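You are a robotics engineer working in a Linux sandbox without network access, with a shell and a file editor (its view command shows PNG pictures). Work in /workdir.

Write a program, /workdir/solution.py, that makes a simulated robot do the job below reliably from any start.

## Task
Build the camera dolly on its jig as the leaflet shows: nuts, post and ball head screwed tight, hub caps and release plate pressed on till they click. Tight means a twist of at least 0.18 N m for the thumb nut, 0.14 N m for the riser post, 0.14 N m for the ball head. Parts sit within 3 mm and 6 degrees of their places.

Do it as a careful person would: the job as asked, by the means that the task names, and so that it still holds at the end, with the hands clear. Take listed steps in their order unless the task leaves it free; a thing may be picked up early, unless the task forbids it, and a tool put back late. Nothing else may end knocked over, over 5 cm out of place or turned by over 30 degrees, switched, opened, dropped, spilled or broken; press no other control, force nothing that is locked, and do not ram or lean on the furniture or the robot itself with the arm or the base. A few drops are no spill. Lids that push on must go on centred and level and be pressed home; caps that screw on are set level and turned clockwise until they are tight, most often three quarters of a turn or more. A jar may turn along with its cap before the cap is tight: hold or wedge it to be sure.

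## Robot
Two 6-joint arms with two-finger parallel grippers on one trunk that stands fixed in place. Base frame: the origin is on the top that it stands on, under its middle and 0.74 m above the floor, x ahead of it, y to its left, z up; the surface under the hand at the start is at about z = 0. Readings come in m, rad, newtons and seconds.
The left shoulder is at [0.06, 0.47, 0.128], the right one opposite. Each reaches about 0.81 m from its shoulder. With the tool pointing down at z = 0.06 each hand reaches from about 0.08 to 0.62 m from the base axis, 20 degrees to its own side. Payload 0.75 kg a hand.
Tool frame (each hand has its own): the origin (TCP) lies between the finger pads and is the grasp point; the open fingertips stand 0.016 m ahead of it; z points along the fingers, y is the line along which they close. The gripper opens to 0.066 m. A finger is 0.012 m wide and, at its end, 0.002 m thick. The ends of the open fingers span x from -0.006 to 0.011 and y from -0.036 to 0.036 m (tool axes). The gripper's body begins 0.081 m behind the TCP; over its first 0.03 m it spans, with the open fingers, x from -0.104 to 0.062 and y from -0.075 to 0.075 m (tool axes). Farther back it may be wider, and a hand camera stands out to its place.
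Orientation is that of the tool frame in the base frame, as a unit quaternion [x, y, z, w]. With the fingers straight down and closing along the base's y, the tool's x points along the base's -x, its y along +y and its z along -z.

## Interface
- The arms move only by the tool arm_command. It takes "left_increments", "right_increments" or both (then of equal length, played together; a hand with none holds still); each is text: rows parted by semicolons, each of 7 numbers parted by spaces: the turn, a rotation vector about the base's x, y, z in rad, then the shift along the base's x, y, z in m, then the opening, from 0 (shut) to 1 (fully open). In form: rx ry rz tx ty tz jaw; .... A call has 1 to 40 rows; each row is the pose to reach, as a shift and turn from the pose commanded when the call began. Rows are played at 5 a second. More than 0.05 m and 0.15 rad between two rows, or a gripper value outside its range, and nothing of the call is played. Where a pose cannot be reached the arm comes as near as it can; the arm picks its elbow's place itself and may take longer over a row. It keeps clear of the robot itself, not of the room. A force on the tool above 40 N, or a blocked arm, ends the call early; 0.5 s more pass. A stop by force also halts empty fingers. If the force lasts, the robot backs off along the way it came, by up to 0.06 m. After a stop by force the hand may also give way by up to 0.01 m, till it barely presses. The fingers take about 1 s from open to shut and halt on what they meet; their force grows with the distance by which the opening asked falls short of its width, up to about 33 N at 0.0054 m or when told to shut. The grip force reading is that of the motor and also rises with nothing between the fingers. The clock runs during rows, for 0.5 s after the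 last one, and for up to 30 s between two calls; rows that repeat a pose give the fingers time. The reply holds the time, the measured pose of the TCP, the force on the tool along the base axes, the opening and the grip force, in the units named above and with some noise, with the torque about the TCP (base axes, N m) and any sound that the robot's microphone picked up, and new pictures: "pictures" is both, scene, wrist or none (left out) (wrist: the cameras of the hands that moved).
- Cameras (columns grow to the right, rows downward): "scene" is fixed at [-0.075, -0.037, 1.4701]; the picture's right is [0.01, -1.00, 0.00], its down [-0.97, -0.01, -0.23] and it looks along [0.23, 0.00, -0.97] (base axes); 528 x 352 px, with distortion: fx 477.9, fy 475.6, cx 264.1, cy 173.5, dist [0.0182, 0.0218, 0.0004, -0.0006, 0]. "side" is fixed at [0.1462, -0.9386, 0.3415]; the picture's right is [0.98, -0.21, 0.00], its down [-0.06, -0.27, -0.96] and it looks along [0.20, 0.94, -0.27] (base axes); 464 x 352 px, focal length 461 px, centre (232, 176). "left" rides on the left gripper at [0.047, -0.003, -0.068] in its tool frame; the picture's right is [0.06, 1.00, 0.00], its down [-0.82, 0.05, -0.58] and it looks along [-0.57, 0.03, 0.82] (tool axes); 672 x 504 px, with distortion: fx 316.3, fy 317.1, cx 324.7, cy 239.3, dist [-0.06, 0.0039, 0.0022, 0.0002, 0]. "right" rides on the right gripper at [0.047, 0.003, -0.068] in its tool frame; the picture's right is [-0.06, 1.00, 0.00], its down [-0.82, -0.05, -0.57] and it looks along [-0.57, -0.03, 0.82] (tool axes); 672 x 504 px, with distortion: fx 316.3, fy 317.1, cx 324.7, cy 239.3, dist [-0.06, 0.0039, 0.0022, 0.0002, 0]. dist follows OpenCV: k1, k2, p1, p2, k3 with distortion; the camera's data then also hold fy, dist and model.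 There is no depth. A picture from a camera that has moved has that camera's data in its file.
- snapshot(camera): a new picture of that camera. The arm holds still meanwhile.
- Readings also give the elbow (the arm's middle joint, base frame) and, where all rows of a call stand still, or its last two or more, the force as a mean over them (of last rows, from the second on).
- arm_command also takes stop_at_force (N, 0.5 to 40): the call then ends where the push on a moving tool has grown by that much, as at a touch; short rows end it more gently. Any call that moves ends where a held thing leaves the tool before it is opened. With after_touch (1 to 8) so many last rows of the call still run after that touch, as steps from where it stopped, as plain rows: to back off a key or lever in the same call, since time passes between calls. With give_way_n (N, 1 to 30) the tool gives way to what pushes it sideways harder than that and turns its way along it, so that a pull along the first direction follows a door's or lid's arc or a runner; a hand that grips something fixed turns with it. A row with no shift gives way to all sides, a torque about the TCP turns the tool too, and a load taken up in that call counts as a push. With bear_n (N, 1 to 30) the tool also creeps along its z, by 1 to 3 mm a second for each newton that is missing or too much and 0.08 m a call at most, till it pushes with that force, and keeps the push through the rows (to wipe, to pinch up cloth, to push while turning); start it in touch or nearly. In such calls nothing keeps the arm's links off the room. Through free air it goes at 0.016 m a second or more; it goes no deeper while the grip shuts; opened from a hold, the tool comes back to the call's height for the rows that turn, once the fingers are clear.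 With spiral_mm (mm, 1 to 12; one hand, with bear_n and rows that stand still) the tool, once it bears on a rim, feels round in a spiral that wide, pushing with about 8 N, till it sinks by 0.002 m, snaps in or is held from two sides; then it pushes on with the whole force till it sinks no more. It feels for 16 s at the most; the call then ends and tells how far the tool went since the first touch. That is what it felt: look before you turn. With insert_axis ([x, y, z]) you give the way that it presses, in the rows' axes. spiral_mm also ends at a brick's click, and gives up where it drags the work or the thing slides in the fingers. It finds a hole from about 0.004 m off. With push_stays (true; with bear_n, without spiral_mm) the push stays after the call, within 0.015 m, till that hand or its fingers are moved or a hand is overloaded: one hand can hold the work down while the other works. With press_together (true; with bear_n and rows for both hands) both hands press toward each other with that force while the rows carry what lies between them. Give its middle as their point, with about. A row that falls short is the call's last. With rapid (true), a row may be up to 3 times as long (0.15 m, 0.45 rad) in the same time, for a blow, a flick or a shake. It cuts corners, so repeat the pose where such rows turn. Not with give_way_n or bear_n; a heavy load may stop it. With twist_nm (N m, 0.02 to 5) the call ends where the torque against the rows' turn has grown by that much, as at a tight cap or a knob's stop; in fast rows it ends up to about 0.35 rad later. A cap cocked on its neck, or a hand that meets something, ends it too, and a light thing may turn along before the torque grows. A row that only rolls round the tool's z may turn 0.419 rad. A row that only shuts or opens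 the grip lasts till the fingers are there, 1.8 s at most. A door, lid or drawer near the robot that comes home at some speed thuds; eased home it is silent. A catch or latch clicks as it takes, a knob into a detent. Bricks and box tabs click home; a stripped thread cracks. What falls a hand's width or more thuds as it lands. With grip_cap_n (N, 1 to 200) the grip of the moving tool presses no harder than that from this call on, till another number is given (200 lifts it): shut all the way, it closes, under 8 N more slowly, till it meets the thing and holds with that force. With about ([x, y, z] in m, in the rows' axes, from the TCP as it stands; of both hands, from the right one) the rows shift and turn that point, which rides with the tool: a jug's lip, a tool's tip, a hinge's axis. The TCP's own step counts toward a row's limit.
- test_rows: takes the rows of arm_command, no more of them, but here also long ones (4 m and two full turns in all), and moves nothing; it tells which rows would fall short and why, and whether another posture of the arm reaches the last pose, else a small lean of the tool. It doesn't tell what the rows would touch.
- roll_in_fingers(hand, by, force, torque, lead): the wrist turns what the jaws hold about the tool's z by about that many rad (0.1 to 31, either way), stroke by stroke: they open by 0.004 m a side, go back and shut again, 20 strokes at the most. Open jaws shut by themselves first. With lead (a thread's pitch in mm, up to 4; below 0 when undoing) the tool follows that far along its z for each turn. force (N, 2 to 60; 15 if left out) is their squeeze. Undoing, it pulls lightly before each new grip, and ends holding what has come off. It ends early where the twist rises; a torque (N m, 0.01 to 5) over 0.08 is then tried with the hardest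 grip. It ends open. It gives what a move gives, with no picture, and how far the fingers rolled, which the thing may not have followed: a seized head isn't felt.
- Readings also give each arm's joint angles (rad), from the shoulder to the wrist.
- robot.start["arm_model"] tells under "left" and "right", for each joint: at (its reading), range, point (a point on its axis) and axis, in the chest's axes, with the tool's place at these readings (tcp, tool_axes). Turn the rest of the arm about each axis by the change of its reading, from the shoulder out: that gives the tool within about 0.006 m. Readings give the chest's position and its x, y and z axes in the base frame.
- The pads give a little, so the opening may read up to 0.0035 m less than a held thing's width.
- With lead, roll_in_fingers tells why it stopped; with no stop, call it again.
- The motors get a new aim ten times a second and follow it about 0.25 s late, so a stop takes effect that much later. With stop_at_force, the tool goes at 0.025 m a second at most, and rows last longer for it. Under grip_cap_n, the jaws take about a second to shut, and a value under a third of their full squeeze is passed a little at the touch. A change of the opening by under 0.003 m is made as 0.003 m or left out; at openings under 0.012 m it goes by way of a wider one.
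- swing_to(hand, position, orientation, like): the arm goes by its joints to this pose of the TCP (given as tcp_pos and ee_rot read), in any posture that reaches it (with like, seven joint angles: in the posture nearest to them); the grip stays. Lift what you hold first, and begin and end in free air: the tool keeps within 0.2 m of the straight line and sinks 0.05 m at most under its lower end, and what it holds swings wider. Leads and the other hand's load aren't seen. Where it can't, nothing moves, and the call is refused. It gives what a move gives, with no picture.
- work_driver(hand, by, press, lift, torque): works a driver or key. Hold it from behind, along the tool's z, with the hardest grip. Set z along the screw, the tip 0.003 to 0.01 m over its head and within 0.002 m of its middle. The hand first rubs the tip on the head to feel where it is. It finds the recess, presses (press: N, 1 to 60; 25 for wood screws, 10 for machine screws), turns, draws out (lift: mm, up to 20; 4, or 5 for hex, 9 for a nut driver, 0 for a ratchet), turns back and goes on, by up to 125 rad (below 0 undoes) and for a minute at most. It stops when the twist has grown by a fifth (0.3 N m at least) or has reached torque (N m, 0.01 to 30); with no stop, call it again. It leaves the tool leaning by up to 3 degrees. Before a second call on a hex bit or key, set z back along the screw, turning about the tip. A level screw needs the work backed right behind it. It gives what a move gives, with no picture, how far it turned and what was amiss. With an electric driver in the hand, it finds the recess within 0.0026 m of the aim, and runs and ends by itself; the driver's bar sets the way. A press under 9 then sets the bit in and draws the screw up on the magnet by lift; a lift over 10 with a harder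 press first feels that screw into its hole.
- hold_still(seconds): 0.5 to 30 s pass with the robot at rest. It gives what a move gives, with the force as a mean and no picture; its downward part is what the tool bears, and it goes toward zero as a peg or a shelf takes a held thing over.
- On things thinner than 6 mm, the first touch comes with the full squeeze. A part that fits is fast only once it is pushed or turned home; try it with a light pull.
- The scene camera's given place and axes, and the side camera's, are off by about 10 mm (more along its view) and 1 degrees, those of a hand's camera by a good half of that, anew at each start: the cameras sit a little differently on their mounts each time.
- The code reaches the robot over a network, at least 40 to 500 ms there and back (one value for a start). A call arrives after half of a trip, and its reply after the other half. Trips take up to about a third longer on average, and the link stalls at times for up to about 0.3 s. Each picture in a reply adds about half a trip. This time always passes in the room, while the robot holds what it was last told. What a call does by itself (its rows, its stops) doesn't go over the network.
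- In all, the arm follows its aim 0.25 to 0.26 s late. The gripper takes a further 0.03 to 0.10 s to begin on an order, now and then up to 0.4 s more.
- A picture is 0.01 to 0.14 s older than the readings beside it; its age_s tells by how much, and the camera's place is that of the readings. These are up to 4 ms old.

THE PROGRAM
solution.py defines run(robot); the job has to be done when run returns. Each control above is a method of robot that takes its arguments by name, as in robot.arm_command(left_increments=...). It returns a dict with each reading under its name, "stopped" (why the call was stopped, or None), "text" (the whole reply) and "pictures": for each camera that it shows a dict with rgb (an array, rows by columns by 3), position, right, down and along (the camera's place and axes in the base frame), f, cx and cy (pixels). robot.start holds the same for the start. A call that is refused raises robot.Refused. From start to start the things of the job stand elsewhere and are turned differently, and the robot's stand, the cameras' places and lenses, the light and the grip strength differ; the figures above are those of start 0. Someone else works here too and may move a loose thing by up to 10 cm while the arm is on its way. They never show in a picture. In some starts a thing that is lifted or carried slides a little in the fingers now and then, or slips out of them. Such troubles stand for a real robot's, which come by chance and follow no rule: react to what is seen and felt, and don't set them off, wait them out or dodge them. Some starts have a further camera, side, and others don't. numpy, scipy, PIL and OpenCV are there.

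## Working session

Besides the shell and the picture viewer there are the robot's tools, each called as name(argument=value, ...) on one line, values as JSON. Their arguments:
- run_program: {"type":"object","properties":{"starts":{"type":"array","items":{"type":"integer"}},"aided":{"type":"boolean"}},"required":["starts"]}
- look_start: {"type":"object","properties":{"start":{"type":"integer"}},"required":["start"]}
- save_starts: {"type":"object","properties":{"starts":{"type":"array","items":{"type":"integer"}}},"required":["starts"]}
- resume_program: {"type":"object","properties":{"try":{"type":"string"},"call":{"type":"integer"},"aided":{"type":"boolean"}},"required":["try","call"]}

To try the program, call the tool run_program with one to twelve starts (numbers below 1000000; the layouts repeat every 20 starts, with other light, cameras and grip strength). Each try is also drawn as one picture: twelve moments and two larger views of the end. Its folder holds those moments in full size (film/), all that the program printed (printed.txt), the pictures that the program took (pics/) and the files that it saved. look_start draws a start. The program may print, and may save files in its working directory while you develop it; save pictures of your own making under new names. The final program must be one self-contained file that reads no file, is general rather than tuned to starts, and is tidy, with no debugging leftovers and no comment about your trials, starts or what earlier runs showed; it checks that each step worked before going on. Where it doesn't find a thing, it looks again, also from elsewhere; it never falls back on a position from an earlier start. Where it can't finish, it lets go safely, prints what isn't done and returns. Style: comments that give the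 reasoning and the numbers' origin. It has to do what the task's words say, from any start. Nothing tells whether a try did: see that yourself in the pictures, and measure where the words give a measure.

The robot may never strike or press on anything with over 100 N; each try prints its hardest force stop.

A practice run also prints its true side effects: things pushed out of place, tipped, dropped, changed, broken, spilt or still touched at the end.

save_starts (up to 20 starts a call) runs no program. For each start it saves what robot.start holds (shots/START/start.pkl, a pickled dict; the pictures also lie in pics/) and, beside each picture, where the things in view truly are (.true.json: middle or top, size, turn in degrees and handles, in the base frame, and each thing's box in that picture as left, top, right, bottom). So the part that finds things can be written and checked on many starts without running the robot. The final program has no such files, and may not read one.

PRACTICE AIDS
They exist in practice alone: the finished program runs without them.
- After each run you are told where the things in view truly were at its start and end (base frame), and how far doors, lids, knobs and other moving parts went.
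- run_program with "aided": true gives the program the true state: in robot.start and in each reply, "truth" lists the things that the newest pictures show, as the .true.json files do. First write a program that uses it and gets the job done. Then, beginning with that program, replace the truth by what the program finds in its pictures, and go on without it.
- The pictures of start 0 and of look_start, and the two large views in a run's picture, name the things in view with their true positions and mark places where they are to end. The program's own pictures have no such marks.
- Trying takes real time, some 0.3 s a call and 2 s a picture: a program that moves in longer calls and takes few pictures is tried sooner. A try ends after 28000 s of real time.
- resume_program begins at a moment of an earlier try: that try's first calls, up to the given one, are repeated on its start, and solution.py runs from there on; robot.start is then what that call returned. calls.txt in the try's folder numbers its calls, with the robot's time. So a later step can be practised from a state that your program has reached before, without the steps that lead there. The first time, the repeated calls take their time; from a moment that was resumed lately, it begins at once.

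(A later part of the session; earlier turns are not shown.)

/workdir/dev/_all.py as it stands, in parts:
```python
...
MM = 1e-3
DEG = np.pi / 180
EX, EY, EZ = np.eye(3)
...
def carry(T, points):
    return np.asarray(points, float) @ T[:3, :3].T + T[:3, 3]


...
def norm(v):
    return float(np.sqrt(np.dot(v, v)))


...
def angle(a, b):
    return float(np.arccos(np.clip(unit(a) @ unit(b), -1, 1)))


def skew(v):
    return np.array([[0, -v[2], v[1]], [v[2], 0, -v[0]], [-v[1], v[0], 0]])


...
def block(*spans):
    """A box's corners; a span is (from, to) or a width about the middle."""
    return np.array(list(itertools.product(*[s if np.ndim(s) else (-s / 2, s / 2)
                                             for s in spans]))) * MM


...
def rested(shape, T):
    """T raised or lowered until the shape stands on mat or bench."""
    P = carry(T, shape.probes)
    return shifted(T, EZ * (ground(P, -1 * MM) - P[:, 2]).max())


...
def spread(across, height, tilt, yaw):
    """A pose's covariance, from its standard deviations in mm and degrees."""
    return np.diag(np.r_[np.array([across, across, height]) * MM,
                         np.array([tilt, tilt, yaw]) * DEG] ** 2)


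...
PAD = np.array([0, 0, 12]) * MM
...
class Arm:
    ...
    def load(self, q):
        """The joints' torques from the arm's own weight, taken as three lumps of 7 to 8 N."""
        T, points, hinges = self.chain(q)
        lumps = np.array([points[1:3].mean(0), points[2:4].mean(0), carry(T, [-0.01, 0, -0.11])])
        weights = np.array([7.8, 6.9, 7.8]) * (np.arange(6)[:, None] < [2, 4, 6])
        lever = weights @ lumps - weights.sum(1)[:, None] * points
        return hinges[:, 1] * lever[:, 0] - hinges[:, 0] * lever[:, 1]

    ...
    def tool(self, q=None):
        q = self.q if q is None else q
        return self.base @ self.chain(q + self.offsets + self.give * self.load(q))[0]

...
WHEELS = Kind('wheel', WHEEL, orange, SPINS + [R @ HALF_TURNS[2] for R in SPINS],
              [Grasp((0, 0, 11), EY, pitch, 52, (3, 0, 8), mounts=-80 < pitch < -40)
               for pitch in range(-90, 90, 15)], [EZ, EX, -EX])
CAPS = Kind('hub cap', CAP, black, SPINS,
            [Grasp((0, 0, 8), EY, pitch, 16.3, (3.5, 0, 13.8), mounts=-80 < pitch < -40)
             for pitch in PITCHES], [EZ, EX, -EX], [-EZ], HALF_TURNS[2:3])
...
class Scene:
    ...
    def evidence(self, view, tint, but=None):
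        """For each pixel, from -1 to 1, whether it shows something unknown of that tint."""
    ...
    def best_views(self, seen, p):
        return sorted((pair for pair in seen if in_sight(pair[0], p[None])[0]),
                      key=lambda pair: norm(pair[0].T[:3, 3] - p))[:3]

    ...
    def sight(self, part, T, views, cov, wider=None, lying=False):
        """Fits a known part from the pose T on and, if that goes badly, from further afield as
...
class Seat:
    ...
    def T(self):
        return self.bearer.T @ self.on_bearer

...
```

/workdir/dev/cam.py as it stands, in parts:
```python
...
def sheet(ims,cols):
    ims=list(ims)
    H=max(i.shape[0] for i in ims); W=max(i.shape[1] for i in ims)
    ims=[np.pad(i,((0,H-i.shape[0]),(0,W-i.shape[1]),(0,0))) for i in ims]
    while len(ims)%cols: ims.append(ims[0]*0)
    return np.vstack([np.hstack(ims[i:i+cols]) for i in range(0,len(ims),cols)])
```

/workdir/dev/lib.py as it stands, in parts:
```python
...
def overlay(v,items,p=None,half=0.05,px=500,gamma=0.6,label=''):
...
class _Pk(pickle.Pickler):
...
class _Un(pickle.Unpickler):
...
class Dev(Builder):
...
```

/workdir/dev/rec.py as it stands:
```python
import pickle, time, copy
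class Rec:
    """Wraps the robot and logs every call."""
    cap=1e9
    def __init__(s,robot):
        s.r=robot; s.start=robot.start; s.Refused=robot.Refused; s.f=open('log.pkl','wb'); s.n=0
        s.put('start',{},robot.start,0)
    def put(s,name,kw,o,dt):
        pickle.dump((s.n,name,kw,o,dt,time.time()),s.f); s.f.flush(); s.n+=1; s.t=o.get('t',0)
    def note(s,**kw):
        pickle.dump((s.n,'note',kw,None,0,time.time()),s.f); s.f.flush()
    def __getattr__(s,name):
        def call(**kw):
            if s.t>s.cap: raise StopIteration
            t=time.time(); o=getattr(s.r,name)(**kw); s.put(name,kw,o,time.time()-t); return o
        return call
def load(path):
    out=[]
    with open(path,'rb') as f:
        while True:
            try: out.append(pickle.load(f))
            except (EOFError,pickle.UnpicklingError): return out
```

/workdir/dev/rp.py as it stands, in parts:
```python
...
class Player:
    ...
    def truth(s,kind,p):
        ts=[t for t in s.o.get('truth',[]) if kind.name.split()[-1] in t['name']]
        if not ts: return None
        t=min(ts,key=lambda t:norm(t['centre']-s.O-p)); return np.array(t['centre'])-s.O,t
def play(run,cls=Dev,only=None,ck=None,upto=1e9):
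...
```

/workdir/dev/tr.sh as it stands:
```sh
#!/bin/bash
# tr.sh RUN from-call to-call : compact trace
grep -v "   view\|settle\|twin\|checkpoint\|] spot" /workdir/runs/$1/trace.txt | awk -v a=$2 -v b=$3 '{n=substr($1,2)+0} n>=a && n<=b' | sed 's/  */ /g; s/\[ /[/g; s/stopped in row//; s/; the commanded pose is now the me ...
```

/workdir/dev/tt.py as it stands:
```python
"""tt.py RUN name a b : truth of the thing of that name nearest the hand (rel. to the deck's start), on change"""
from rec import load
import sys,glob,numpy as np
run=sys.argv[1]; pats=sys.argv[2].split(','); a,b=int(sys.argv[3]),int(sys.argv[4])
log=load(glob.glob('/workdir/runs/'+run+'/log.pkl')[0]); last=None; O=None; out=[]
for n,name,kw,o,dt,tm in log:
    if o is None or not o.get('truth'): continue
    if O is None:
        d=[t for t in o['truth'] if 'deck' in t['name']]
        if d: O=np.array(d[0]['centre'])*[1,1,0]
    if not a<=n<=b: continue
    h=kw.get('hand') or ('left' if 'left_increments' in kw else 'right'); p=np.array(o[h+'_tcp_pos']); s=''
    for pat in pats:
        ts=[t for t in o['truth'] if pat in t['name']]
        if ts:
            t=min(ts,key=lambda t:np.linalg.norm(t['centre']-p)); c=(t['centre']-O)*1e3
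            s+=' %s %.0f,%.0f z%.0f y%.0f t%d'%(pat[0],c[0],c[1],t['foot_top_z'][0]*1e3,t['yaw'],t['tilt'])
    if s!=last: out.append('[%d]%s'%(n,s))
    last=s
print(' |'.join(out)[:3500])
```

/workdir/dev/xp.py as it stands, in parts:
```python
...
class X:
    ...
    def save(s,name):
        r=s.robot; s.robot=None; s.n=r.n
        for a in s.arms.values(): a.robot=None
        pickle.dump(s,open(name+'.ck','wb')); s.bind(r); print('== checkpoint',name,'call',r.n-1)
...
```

```bash
cd /workdir/dev; cat > g3.py <<'E'
from rp import *
class C(Dev):
    def spot(s,kind,views):
        if kind is not PLATES: return Dev.spot(s,kind,views)
        p=np.array([-0.172,-0.103,0.007]); seen=[(v,s.evidence(v,kind.tint)) for v in views]
        pairs=s.best_views(seen,p)
        m0=s.match
        def m(*a,**k):
            f=m0(*a,**k); print('%.2f %.0f'%(f.score,f.weight),carry(f.T,kind.shape.middle)*1e3,f.T[2,:3],'low %.1f'%((f.T[2,3]-rested(kind.shape,f.T)[2,3])*1e3)); return f
        s.match=m; Dev.spot(s,kind,views); T=s.parts[-1].T
        save('a',sheet([overlay(v,[(PLATE,T)],p,0.04,330) for v,_ in pairs],3)); raise Done
play('019_start1',C)
E
python3 g3.py | head -30; sed -n 1,137p ../src/d_fit.py
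```

```text
0.48 7 [-84.23 468.41  13.12] [0.01 0.99 0.11] low -4.8
0.47 10 [-79.10 468.37  12.50] [-0.02  0.99 -0.11] low -4.9
0.49 8 [-84.28 468.42  12.90] [-0.02 -0.99  0.11] low -5.1
0.47 10 [-79.08 468.25  12.57] [ 0.03 -0.99 -0.11] low -5.1
0.53 19 [-164.44 -112.94   18.32] [ 0.07  1.00 -0.02] low -0.1
0.57 20 [-168.20 -108.16   14.87] [-0.07  0.99 -0.09] low -3.5
0.53 19 [-164.46 -112.92   18.13] [-0.07 -1.00 -0.02] low -0.3
0.60 23 [-168.75 -107.59   15.78] [ 0.07 -1.00 -0.01] low -2.6
0.47 -3 [-173.14 -105.34   10.41] [0.30 0.06 0.95] low -3.3
0.47 -0 [-167.87 -106.03   13.32] [ 0.40 -0.10  0.91] low -2.9
0.57 29 [-169.08 -106.65   13.53] [-0.05  0.53  0.85] low -2.4
0.52 5 [-173.77 -103.80    3.16] [ 0.28 -0.07 -0.96] low -5.5
0.67 33 [-171.40 -102.82    3.40] [ 0.12  0.20 -0.97] low -4.3
0.61 26 [-168.77 -107.53   16.40] [-0.06  1.00  0.01] low -1.9
0.53 20 [-164.59 -112.79   18.53] [ 0.07  1.00 -0.04] low 0.1
0.60 25 [-168.78 -107.48   16.29] [ 0.06 -1.00  0.01] low -2.0
0.53 20 [-164.60 -112.78   18.50] [-0.07 -1.00 -0.03] low 0.1
0.47 -2 [-172.43 -105.39   13.71] [0.42 0.04 0.91] low -1.7
0.46 -1 [-168.57 -105.72   12.81] [ 0.40 -0.10  0.91] low -3.3
0.61 45 [-169.49 -105.94    9.00] [-0.04  0.36  0.93] low -4.5
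0.50 9 [-169.05 -106.28   12.95] [0.10 0.38 0.92] low -2.1
0.62 28 [-174.43 -103.49    1.78] [ 0.22  0.09 -0.97] low -5.9
0.49 4 [-169.91 -104.99    6.79] [ 0.33  0.11 -0.94] low -3.3
0.72 50 [-171.10 -103.45    2.80] [ 0.08  0.18 -0.98] low -4.8


# ---------------------------------------------------------------------------------------------
# Fitting a shape to pictures
# ---------------------------------------------------------------------------------------------

def in_sight(view, points, blockers=()):
    """Which points lie in the picture, clear of the fingers and of the (shape, pose) given."""
    pixels = view.project(points)
    seen = np.all((pixels > 3) & (pixels < np.array(view.rgb.shape[1::-1]) - 4), axis=1)
    for shape, T in [*fingers(view.tool, view.width - 0.4 * MM), *blockers]:
        back = inv(T)
        seen[seen] = ~shape.hides(carry(back, points[seen]), carry(back, view.T[:3, 3]))
    return seen


def edge_pull(view, shape, tint, T, reach, blockers):
    """For each edge point in sight: how many pixels away the likeliest edge in the picture lies,
    that distance's slope by the pose, the edge's strength (0 to 1) and the point's weight."""
    i, outward = shape.contour(carry(inv(T), view.T[:3, 3]))
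    P = carry(T, shape.points[i])
    seen = in_sight(view, P, blockers)
    if seen.sum() < 4:
        return np.zeros(0), np.zeros((0, 6)), np.zeros(0), np.zeros(0)
    i, outward, P = i[seen], outward[seen] @ T[:3, :3].T, P[seen]
    at = view.project(P)
    slope = (view.project(P[:, None] + 1e-4 * np.eye(3)) - at[:, None]) * 1e4
    along = np.einsum('ij,ijk->ik', shape.stretch[i] @ T[:3, :3].T, slope)
    length = np.linalg.norm(along, axis=1)
    n = along[:, ::-1] * [-1, 1] / (length[:, None] + 1e-9)
    slope = np.einsum('ijk,ik->ij', slope, n)
    flip = np.where((slope * outward).sum(1) < 0, -1, 1)[:, None]
    n, slope = n * flip, slope * flip
    s = np.arange(-2 * reach - 4, 2 * reach + 5) / 2
    xy = (at[:, None] + n[:, None] * s[:, None]).astype(np.float32)
    line = cv2.remap(view.smooth, xy[..., 0], xy[..., 1], cv2.INTER_LINEAR,
                     borderMode=cv2.BORDER_REPLICATE).astype(np.float32) + 12
    change = line[:, 2:] - line[:, :-2]
    change = 2 * change - change.mean(2, keepdims=True)     # hue counts double: shadows lack it
    g = np.linalg.norm(change, axis=2) / line.mean((1, 2))[:, None]
    before, g, after = g[:, 2:-4], g[:, 3:-3], g[:, 4:-2]
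    strength = g ** 2 / (g ** 2 + 0.12 ** 2) * ((g >= before) & (g > after))
    own = tint(line - 12)
    inner, outer = own[:, :-8], own[:, 8:]
    strength *= 0.2 + 0.8 * np.where(outward.any(1)[:, None], inner, np.maximum(inner, outer))
    best = np.arange(len(i)), (strength * np.exp(-(s[4:-4] / (0.7 * reach)) ** 2)).argmax(1)
    crest = (after - before)[best] / (np.abs(2 * g - before - after)[best] + 1e-6)
    return (s[4:-4][best[1]] + 0.25 * np.clip(crest, -1, 1),
            np.c_[slope, np.cross(P - T[:3, 3], slope)], strength[best], np.minimum(length / 4, 1))


def fit(shape, tint, T, views, cov, reaches=(8, 6, 4, 3, 2, 2), blockers=()):
    """The pose near T (its covariance is cov) at which the shape's edges lie on those in the
    pictures, the share of them that do, and how much edge was in sight."""
    start, prior = T, np.linalg.inv(cov)
    for reach in reaches:
        pulls = [edge_pull(view, shape, tint, T, reach, blockers) for view in views]
        r, J, strength, weight = (np.concatenate(x) for x in zip(*pulls))
        w = weight * strength / (1 + (r / (0.4 * reach)) ** 2) / (0.4 * reach) ** 2
        T = nudged(T, np.linalg.solve(J.T @ (J * w[:, None]) + prior,
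                                      J.T @ (w * r) + prior @ gap(start, T)))
    return T, weight @ (strength * np.exp(-r ** 2 / 2)) / (weight.sum() + 1e-6), weight.sum()


def spread(across, height, tilt, yaw):
    """A pose's covariance, from its standard deviations in mm and degrees."""
    return np.diag(np.r_[np.array([across, across, height]) * MM,
                         np.array([tilt, tilt, yaw]) * DEG] ** 2)


# Tints tell from 0 to 1 how like a part's colour each pixel is. They go by the logarithms of
# red over green and blue over green, which light and shade change little: the mat has about
# (-0.2, -0.3), metal and black things (0.07, -0.15), the bench (0.7, -0.4 to -1.5).

def hues(rgb):
    r, g, b = np.moveaxis(np.asarray(rgb, np.float32) + 4, -1, 0)
    return np.log(r / g), np.log(b / g), g


def above(x, limit, width):
    return np.clip(0.5 + (x - limit) / width, 0, 1)


def silver(rgb):
    a, b, level = hues(rgb)
    return (above(a, -0.05, 0.08) * above(-a, -0.27, 0.1) * above(b, -0.42, 0.1)
            * above(level, 42, 20))


def black(rgb):
    """Glossy black takes on the mat's green, but stays far darker than the mat in shade."""
    a, b, level = hues(rgb)
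    return (np.maximum(above(a, -0.07, 0.1), above(-level, -42, 14)) * above(-a, -0.33, 0.15)
            * above(-level, -100, 30))


def red(rgb):
    a, b, level = hues(rgb)
    return above(a + 1.5 * b, 0.15, 0.2) * above(a, 0.35, 0.1) * above(a + np.log(level), 4, 0.3)


def orange(rgb):
    a, b, level = hues(rgb)
    return above(a, 0.35, 0.15) * above(-b, 0.5, 0.15) * above(level, 35, 15)


def blue(rgb):
    """The plate is blue. The tan of its pads, like that of glare on the bench, tells nothing."""
    a, b, level = hues(rgb)
    tan = above(a, -0.06, 0.06) * above(-a, -0.45, 0.08) * above(level, 60, 20)
    return np.maximum(above(b - a, -0.03, 0.1) * above(b, -0.07, 0.1), 0.5 * tan)


def silhouette(view, things, size=None, corner=0, scale=1):
    """A mask of what those (shape, pose) cover in the picture, or in a scaled patch of it."""
    mask = np.zeros(size or view.rgb.shape[:2], np.uint8)
    for shape, T in things:
        pixels = np.int32((view.project(carry(T, shape.corners)) - corner) * scale * 16)
        for solid in np.split(pixels, np.cumsum([len(s) for s in shape.solids[:-1]], dtype=int)):
            cv2.fillConvexPoly(mask, cv2.convexHull(solid), 1, shift=4)
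    return mask


def grown(mask, by):
    return cv2.dilate(mask, np.ones((2 * by + 1, 2 * by + 1), np.uint8))


def agreement(view, evidence, shape, T):
    """How much of a shape's silhouette speaks for it, less the like colour just outside it; and
    how much of the silhouette tells either way. Both are in pixels."""
    inside = silhouette(view, [(shape, T)])
    x, y, w, h = cv2.boundingRect(inside)
    patch = np.s_[max(y - 8, 0):y + h + 8, max(x - 8, 0):x + w + 8]
    inside, evidence = inside[patch], evidence[patch]
    rim = grown(inside, 2 + max(w, h) // 30) - grown(inside, 1)
    pro, told = np.maximum(evidence, 0), np.abs(evidence)
    return (pro * inside).sum() - (pro * rim).sum(), (told * inside).sum()
```

View /workdir/v/a.png

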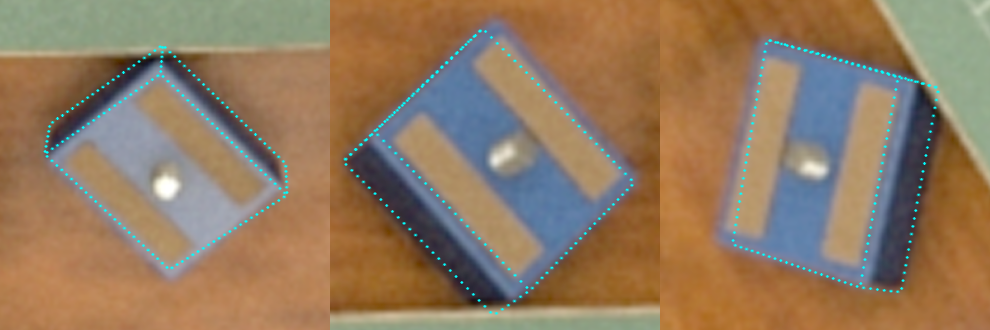

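```bash
cd /workdir/dev; cat > g4.py <<'E'
from rp import *
from lib import _Pk
os.makedirs('/tmp/ih',exist_ok=True)
class C(Dev):
    def look_in_hand(s,view):
        t=s.r.truth(view.arm.held.kind,view.arm.held.middle); r=s.r
        s.r=None; s.__class__=Dev
        for a in s.arms: a.robot=None
        if t: _Pk(open('/tmp/ih/%s_%03d.pk'%(run[4:],r.n-1),'wb')).dump((s,view,t))
        s.r=r; s.__class__=C
        for a in s.arms: a.robot=r
        return Dev.look_in_hand(s,view)
for run in sys.argv[1:]:
    n=int(run.split('start')[-1])
    play(run,C,{0,2,4,5,8,9} if n in (18,2,0,14,7,10) else {12,13,14},'c00')
E
(SRC=/workdir/src_019 python3 g4.py 019_start{18,2,14,0,15} > /tmp/a1 2>&1 &  SRC=/workdir/src_019 python3 g4.py 019_start{7,10,17,22,3,11} > /tmp/a2 2>&1; wait); grep -A3 Traceback /tmp/a1 /tmp/a2; ls /tmp/ih | wc -l
cat > g5.py <<'E'
from lib import *
from lib import _Un
rows=[]
for f in sorted(glob.glob('/tmp/ih/*.pk')):
    s,view,t=_Un(open(f,'rb')).load(); arm=view.arm; part=arm.held; R=view.tool[:3,:3]; T0=view.tool@arm.grip; part.T=T0
    L = np.block([[R, -skew(part.T[:3, 3] - carry(view.tool, PAD)) @ R], [0 * R, R]])
    res=[]
    for sd,wide in (([0.35,0.35,0.35,0.7,1.5,1],0),([2,0.5,2,1,3,1.5],6)):
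        M=L*np.r_[np.array(sd[:3])*MM,np.array(sd[3:])*DEG]
        res.append(s.sight(part,T0,[view],M@M.T,wide*M@M.T if wide else None))
    e=[norm(carry(T,part.shape.middle)-t[0])*1e3 for T in (T0,res[0].T,res[1].T)]
    rows.append((part.kind.name[-5:],f[13:-3],*e,res[0].score,res[1].score))
for k in sorted({r[0] for r in rows}):
    A=np.array([r[2:5] for r in rows if r[0]==k]); print(k,len(A),'rms',np.sqrt((A**2).mean(0)),'max',A.max(0))
for r in rows:
    if max(r[2:5])>1.6 or abs(r[5]-r[6])>0.04: print('%s %s prior %.1f firm %.1f wide %.1f | %.2f %.2f'%r)
E
python3 g5.py
```

```text
80
 head 11 rms [1.17 0.74 0.59] max [2.17 1.25 0.78]
 post 11 rms [0.79 0.74 1.04] max [1.47 1.20 2.07]
axle 6 rms [1.66 0.95 0.80] max [3.48 1.59 1.06]
b cap 11 rms [1.09 1.12 1.84] max [2.90 3.01 3.80]
b nut 7 rms [0.86 0.93 4.71] max [ 1.20  1.47 11.98]
plate 22 rms [1.07 1.00 1.06] max [1.93 1.88 2.30]
wheel 12 rms [0.73 0.59 0.61] max [1.15 0.81 0.80]
b nut 10_034 prior 1.1 firm 1.3 wide 1.7 | 0.79 0.80
 head 11_084 prior 2.2 firm 1.1 wide 0.7 | 0.62 0.63
b nut 14_035 prior 1.2 firm 1.5 wide 2.2 | 0.76 0.78
b cap 14_144 prior 0.9 firm 0.9 wide 3.8 | 0.79 0.76
 post 15_022 prior 0.8 firm 1.2 wide 2.1 | 0.78 0.80
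 head 15_098 prior 1.7 firm 1.3 wide 0.5 | 0.76 0.77
 post 17_021 prior 0.8 firm 0.9 wide 1.6 | 0.56 0.58
plate 17_144 prior 1.9 firm 1.9 wide 2.3 | 0.54 0.63
plate 17_149 prior 1.6 firm 1.5 wide 1.2 | 0.65 0.64
plate 22_168 prior 1.6 firm 1.8 wide 1.8 | 0.67 0.67
plate 22_181 prior 1.9 firm 0.8 wide 1.2 | 0.67 0.64
axle 2_021 prior 3.5 firm 1.6 wide 1.1 | 0.74 0.76
b nut 2_035 prior 0.7 firm 0.6 wide 12.0 | 0.32 0.45
 head 3_075 prior 1.9 firm 0.9 wide 0.6 | 0.72 0.71
b cap 7_139 prior 0.4 firm 0.7 wide 2.6 | 0.74 0.79
b cap 7_144 prior 2.9 firm 3.0 wide 3.2 | 0.70 0.71
```

```bash
cd /workdir/runs; for s in 18 2 14 7 10; do echo "== $s"; awk '/plan wheel/{f=1} /plan hub/{f=0} f' 019_start$s/trace.txt | grep "pushed\|stirred\|stop\|heard\|on seat\|TROUBLE" | sed 's/  */ /g; s/\[ /[/g; s/\(\.[0-9]\)[0-9]\b/\1/g; s/^\[\([0-9]*\) [0-9]*\]/\1/; s/pushed to/P/; s/stirred to/S/; s/\([0-9]\)\.[0-9]\( [-0-9]*\)\.[0-9]\( [-0-9]*\)\.[0-9]\]$/\1\2\3]/' | cut -c1-80 | paste -sd'|' | cut -c1-1500; done; cd ../dev; ./tr.sh 019_start17 17 42 130 | grep -v "deck"; python3 tt.py 019_start17 post 17 42
```

```text
== 18
104 P 27.8 [-0.6 -0.1 28.1] 0.3 [-7 6 -0]|105 P 21.7 [-1.1 -0.4 22.0] 0.3 [-7 7 -1]|106 P 15.5 [-1.5 -0.3 14.6] 0.4 [-7 8 -1]|107 P 8.1 [-1.5 0.1 8.9] 0.3 [-8 7 -1]|108 P 2.4 [-1.0 -0.3 3.1] 0.3 [-7 7 -1]|109 P -3.0 [-1.1 -0.4 -1.5] 0.1 [-9 11 -0]|111 on seat wheel 0.8 [0 0 0]|119 P 27.8 [0.3 -0.5 29.4] 0.3 [-7 -6 0]|120 P 22.9 [1.2 -0.5 24.2] 0.3 [-8 -7 -2]|121 P 17.7 [0.8 -0.2 19.3] 0.4 [-7 -6 -1]|122 P 12.8 [1.1 -0.3 14.2] 0.3 [-7 -6 -1]|123 P 7.7 [1.0 -0.4 9.0] 0.2 [-7 -7 -1]|124 P 2.6 [1.5 -0.7 3.4] 0.2 [-8 -7 -1]|125 P -3.0 [1.2 -2.5 1.3] 0.3 [-10 -11 -1]|127 on seat wheel 0.8 [0 0 0]
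== 2
113 P 27.8 [-0.3 -2.0 27.8] 0.5 [-7 7 -0]|114 P 21.3 [-1.3 -2.0 22.1] 0.4 [-7 7 -1]|115 P 15.7 [-0.9 -1.9 16.6] 0.4 [-7 7 -0]|116 P 10.2 [-0.9 -1.8 11.2] 0.2 [-7 7 -1]|117 P 4.8 [-0.5 -2.0 7.0] 0.0 [-8 10 -0]|118 P 0.6 [-1.1 -1.6 1.1] 0.1 [-8 8 -0]|120 on seat wheel 0.8 [0 3 0]|122 on seat wheel 0.8 [0 3 0]|122 TROUBLE the wheel is not home|123 on seat wheel 0.8 [0 3 0]|126 P -3.0 [-1.0 -0.9 0.2] 0.1 [-13 17 1]|128 on seat wheel 0.8 [0 -0 0]|137 P 27.8 [0.4 0.3 27.3] 0.4 [-7 -5 -0]|138 P 20.8 [0.7 0.4 20.8] 0.5 [-6 -6 -1]|139 P 14.3 [0.5 -0.0 13.8] 0.4 [-8 -6 -2]|140 P 7.3 [0.7 0.2 7.5] 0.1 [-8 -6 -1]|141 P 1.1 [0.9 -0.2 1.3] 0.1 [-8 -6 -1]|143 on seat wheel 0.7 [0 0 0]
== 14
98 P 27.8 [-1.2 0.1 28.1] 0.1 [-5 8 -1]|99 P 21.7 [-1.3 0.0 21.7] 0.2 [-6 8 -2]|100 P 15.3 [-1.2 0.0 15.9] 0.3 [-6 9 -1]|101 P 9.4 [-1.4 -0.3 9.9] 0.3 [-6 9 -2]|102 P 3.4 [-1.3 -0.1 3.7] 0.3 [-6 9 -2]|103 P -2.8 [-1.0 -0.4 -0.7] 0.5 [-4 10 -0]|105 on seat wheel 0.8 [0 -0 0]|113 P 27.8 [-0.1 -1.8 30.8] 0.4 [-7 -9 -0]|114 S 26.3 [0.3 -1.2 26.5] 0.2 [8 7 -0]|115 P 20.1 [0.1 -1.1 20.7] 0.1 [-7 -7 -0]|116 P 14.2 [0.9 -0.8 14.3] 0.1 [-5 -7 -0]|117 P 7.8 [0.6 -1.1 8.9] 0.2 [-7 -8 -1]|118 P 2.4 [0.7 -1.1 2.8] 0.2 [-7 -7 -0]|119 P -3.0 [0.5 -0.8 -2.0] 0.2 [-8 -7 -1]|121 on seat wheel 0.8 [0 -0 0]
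== 7
108 P 27.8 [-0.4 -0.0 29.6] 0.5 [-6 5 -0]|109 P 23.1 [-0.2 -0.1 24.1] 0.4 [-6 5 -0]|110 P 17.7 [-0.9 -0.3 18.3] 0.4 [-6 5 -2]|111 P 11.9 [-0.9 -0.3 12.3] 0.3 [-7 5 -2]|112 P 5.9 [-1.0 -0.6 8.2] 0.3 [-7 7 -1]|113 P 1.8 [-0.5 -0.8 3.3] 0.4 [-6 5 -1]|114 P -3.0 [-0.9 -0.7 -0.6] 0.4 [-8 7 -1]|116 on seat wheel 0.8 [0 -0 0]|125 P 27.8 [0.7 0.2 29.3] 0.5 [-6 -8 -1]|126 P 22.8 [1.0 0.0 24.3] 0.4 [-6 -8 -1]|127 P 17.8 [0.8 -0.0 19.6] 0.4 [-6 -8 -1]|128 P 13.1 [0.9 -0.1 13.8] 0.4 [-6 -9 -1]|129 P 7.3 [0.8 -0.2 8.2] 0.5 [-6 -8 -0]|130 P 1.8 [1.4 0.0 2.9] 0.5 [-7 -9 -1]|131 P -3.0 [1.4 -0.7 -0.3] 0.3 [-6 -12 -1]|133 on seat wheel 0.8 [0 0 0]
== 10
101 P 27.8 [-2.1 -1.0 34.5] 0.6 [-10 16 3]|102 S 27.8 [-2.1 -2.7 34.4] 0.4 [-7 11 4]|103 S 27.8 [-2.1 -3.1 34.3] 0.3 [-7 12 3]|107 P 27.8 [0.4 -0.1 32.0] 0.6 [-9 10 -0]|108 S 27.6 [0.9 1.3 28.6] 0.1 [-6 6 -3]|109 P 22.1 [1.6 1.2 23.9] 0.2 [-7 6 -2]|110 P 17.4 [2.0 1.1 18.5] 0.2 [-6 7 -2]|111 P 12.1 [1.5 0.2 15.4] 0.3 [-8 11 -0]|112 S 11.0 [1.7 1.2 10.7] 0.2 [-7 6 -2]|113 P 4.2 [1.6 1.3 5.3] 0.1 [-6 7 -2]|114 P -1.2 [1.3 1.1 0.3] 0.1 [-7 8 -1]|116 on seat wheel 0.8 [0 0 0]|127 P 27.8 [1.3 -1.0 27.3] 0.4 [-5 -6 -1]|128 P 20.8 [1.3 -1.5 19.5] 0.1 [-6 -6 -1]|129 P 13.1 [1.5 -1.2 12.3] 0.1 [-6 -6 -2]|130 P 5.9 [1.4 -1.2 5.8] 0.1 [-7 -6 -1]|131 P -0.7 [1.4 -1.4 -0.5] 0.1 [-8 -11 -0]|133 on seat wheel 0.8 [0 0 0]
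[17 106] track riser post 0.56 0.56 [0.06 -0.23 -0.33 -16.7 9.45 -6.04] tilt 89.0
[19 110] grabbed w 23.5 of 24.8 [-0.76 2.08 0.61 10.27 -3.26 5.58] [0.4 -0.7 0.4]
[21 117] track riser post 0.58 0.58 [-1.36 1.06 0.3 1.55 -0.6 -0.34] tilt 0.3
[21 117] grip [0.09 0.2 -1.42 -0.92 0.25 1.41]
[22 120] down [1.31 0.02 0.03 0.7 -8.42 0.55] [-1.7 1.4 6.1]
[24 124] track riser post 0.6 0.6 [-0.76 1.65 1.08 2.06 -11.79 12.78] tilt 0.7
[24 124] plan riser post 0 -2.5 right pick 0.0 slack 5.0 tilt 1 [-119.01 56.6 34.08] None
[26 137] track riser post 0.39 0.68 [5.27 4.34 1.03 216.47 -5.17 -534.01] tilt 12.2
[26 137] plan riser post 0 -2.3 right pick 0.1 slack 5.0 tilt 12 [-115.07 56.6 34.61] None
[27 140] track riser post 0.54 0.63 [3.73 7.62 -1.15 231.26 34.34 -417.1] tilt 23.9
[27 140] plan riser post 0 -1.4 right pick 1.0 slack 5.0 tilt 24 [-113.29 60.41 32.07] None
[28 143] track riser post 0.5 0.58 [-4.67 -9.08 0.31 -275.26 101.29 128.99] tilt 7.1
[28 143] plan riser post 0 -2.4 right pick 0.0 slack 5.0 tilt 7 [-115.11 56.88 34.11] None
[29 146] track riser post 0.51 0.65 [2.32 5.01 2.37 200.83 49.86 -563.18] tilt 17.5
[29 146] plan riser post 0 -2.2 right pick 0.3 slack 5.0 tilt 18 [-114.27 58.28 35.63] None
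[30 149] track riser post 0.48 0.6 [3.59 5.65 2.43 223.56 72.15 -438.39] tilt 28.0
[30 149] plan riser post 0 -0.8 right pick 1.7 slack 5.0 tilt 28 [-112.71 60.75 36.5] None
[31 151] track riser post 0.42 0.48 [-8.29 -18.02 37.82 -2654.76 1395.34 9.03] tilt 143.9
[31 151] plan riser post 2 11.3 left pick 0.6 slack 5.0 tilt 24 [-110.27 63.37 37.13] [-57.56 259.44 23.4]
[33 178] track riser post 0.28 0.33 [-4.92 -0.88 -2.4 7.62 -237.49 -532.03] tilt 133.2
[33 178] TROUBLE the riser post is not where it was
[36 189] plan riser post 0 -2.5 right pick 0.0 slack 5.0 tilt 0 [-115.79 54.52 32.97] None
[37 195] track riser post 0.61 0.67 [2.06 6.82 2.51 204.11 -7.94 -516.62] tilt 11.6
[37 195] plan riser post 0 -2.4 right pick 0.1 slack 5.0 tilt 12 [-115.03 57.11 35.04] None
[38 198] track riser post 0.55 0.62 [3.07 6.92 2.53 246.75 63.11 -468.69] tilt 24.1
[38 198] plan riser post 0 -1.4 right pick 1.0 slack 5.0 tilt 24 [-113.66 59.79 36.1] None
[39 201] track riser post 0.45 0.57 [-5.08 -13.55 -5.05 -404.06 125.81 81.44] tilt 0.2
[39 201] plan riser post 0 -2.5 right pick 0.0 slack 5.0 tilt 0 [-115.71 54.76 32.97] None
[40 204] track riser post 0.62 0.62 [0.34 -0.18 0.04 1.58 -4.44 -27.96] tilt 0.1
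[42 208] grabbed w 23.2 of 24.8 [0.24 1.22 1.67 10.98 2.37 2.59] [0.1 2.1 0.3]
[17] p 70,347 z11 y28 t90 |[19] p 69,348 z10 y131 t90 |[20] p 69,349 z39 y134 t91 |[21] p -117,56 z56 y155 t1 |[22] p -115,54 z11 y155 t0 |[23] p -116,54 z11 y155 t0 |[42] p -116,55 z11 y153 t1
```

```bash
cd /workdir/dev; cat > g4.py <<'E'
from rp import *
from lib import _Pk
os.makedirs('/tmp/tl',exist_ok=True)
class C(Dev):
    def track_lying(s,part,view):
        t=s.r.truth(part.kind,part.middle); r=s.r
        s.r=None; s.__class__=Dev
        for a in s.arms: a.robot=None
        if t: _Pk(open('/tmp/tl/%s_%03d.pk'%(run[4:],r.n-1),'wb')).dump((s,part,view,t))
        s.r=r; s.__class__=C
        for a in s.arms: a.robot=r
        return Dev.track_lying(s,part,view)
for run in sys.argv[1:]:
    n=int(run.split('start')[-1])
    play(run,C,{0,2,4,5,8,9} if n in (18,2,0,14,7,10) else {12,13,14},'c00')
E
(SRC=/workdir/src_019 python3 g4.py 019_start{18,2,14,0,15} > /tmp/a1 2>&1 &  SRC=/workdir/src_019 python3 g4.py 019_start{7,10,17,22,3,11} > /tmp/a2 2>&1; wait); grep -A3 Traceback /tmp/a1 /tmp/a2; ls /tmp/tl | wc -l
cat > g5.py <<'E'
from lib import *
from lib import _Un
rows=[]
for f in sorted(glob.glob('/tmp/tl/*.pk')):
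    s,part,view,t=_Un(open(f,'rb')).load(); T0=part.T
    res=[s.sight(part,T0,[view],*c,True) for c in ((spread(3,1.5,4,6),spread(7,1,8,12)),(spread(3,1,1,6),spread(7,1,0,12)))]
    Ts=(T0,res[0].T,res[1].T)
    e=[norm(carry(T,part.shape.middle)-t[0])*1e3 for T in Ts]
    fold=lambda a: min(a,180-a) if part.kind in (WHEELS,CAPS) else a
    a=[abs(fold(angle(T[:3,2],EZ)/DEG)-fold(t[1]['tilt'])) for T in Ts]
    rows.append((part.kind.name[-5:],f[13:-3],*e,*a,res[0].score,res[1].score,t[1]['tilt']))
for k in sorted({r[0] for r in rows}):
    A=np.array([r[2:8] for r in rows if r[0]==k]); print(k,len(A),'rms',np.sqrt((A**2).mean(0)))
for r in rows:
    if max(r[3:5])>1.6 or max(r[6:8])>3: print('%s %s prior %.1f old %.1f new %.1f | %.0f %.0f %.0f | %.2f %.2f tilt %d'%r)
E
python3 g5.py
```

```text
97
 head 18 rms [1.32 1.06 1.00 2.66 2.95 2.52]
 post 27 rms [ 3.89  4.35  3.85 29.36 38.98 29.25]
axle 6 rms [0.28 0.50 0.50 0.24 0.33 0.33]
b cap 10 rms [0.34 0.30 0.29 0.13 0.04 0.04]
b nut 8 rms [4.37 0.44 0.44 3.31 0.04 0.04]
plate 17 rms [0.92 0.64 0.59 0.20 1.73 0.87]
wheel 11 rms [0.25 0.27 0.27 0.15 0.60 0.61]
 head 11_078 prior 0.5 old 2.1 new 0.6 | 0 6 1 | 0.79 0.80 tilt 83
 head 15_093 prior 0.8 old 1.9 new 1.9 | 0 7 7 | 0.65 0.65 tilt 83
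 post 17_024 prior 2.2 old 4.1 new 4.1 | 0 1 1 | 0.60 0.60 tilt 0
 post 17_026 prior 4.1 old 3.2 new 0.7 | 1 12 0 | 0.68 0.62 tilt 0
 post 17_027 prior 3.2 old 7.0 new 3.0 | 12 24 9 | 0.63 0.53 tilt 0
 post 17_028 prior 7.0 old 3.2 new 8.3 | 24 7 23 | 0.58 0.48 tilt 0
 post 17_029 prior 3.2 old 5.3 new 0.7 | 7 18 0 | 0.65 0.55 tilt 0
 post 17_030 prior 5.3 old 8.3 new 5.5 | 18 28 18 | 0.60 0.48 tilt 0
 post 17_031 prior 8.3 old 11.7 new 10.2 | 28 144 30 | 0.48 0.43 tilt 0
 post 17_033 prior 11.7 old 10.7 new 9.7 | 144 133 143 | 0.33 0.29 tilt 0
 post 17_037 prior 0.6 old 3.8 new 0.7 | 0 12 0 | 0.67 0.61 tilt 0
 post 17_038 prior 3.8 old 7.0 new 0.8 | 12 24 0 | 0.62 0.53 tilt 0
 post 17_039 prior 7.0 old 0.8 new 8.1 | 24 0 26 | 0.57 0.45 tilt 0
plate 17_140 prior 1.3 old 1.7 new 1.3 | 0 7 3 | 0.74 0.72 tilt 27
 head 3_070 prior 2.2 old 1.4 new 2.1 | 7 7 7 | 0.61 0.68 tilt 83
 head 3_071 prior 1.4 old 1.4 new 1.5 | 7 3 4 | 0.70 0.70 tilt 83
```

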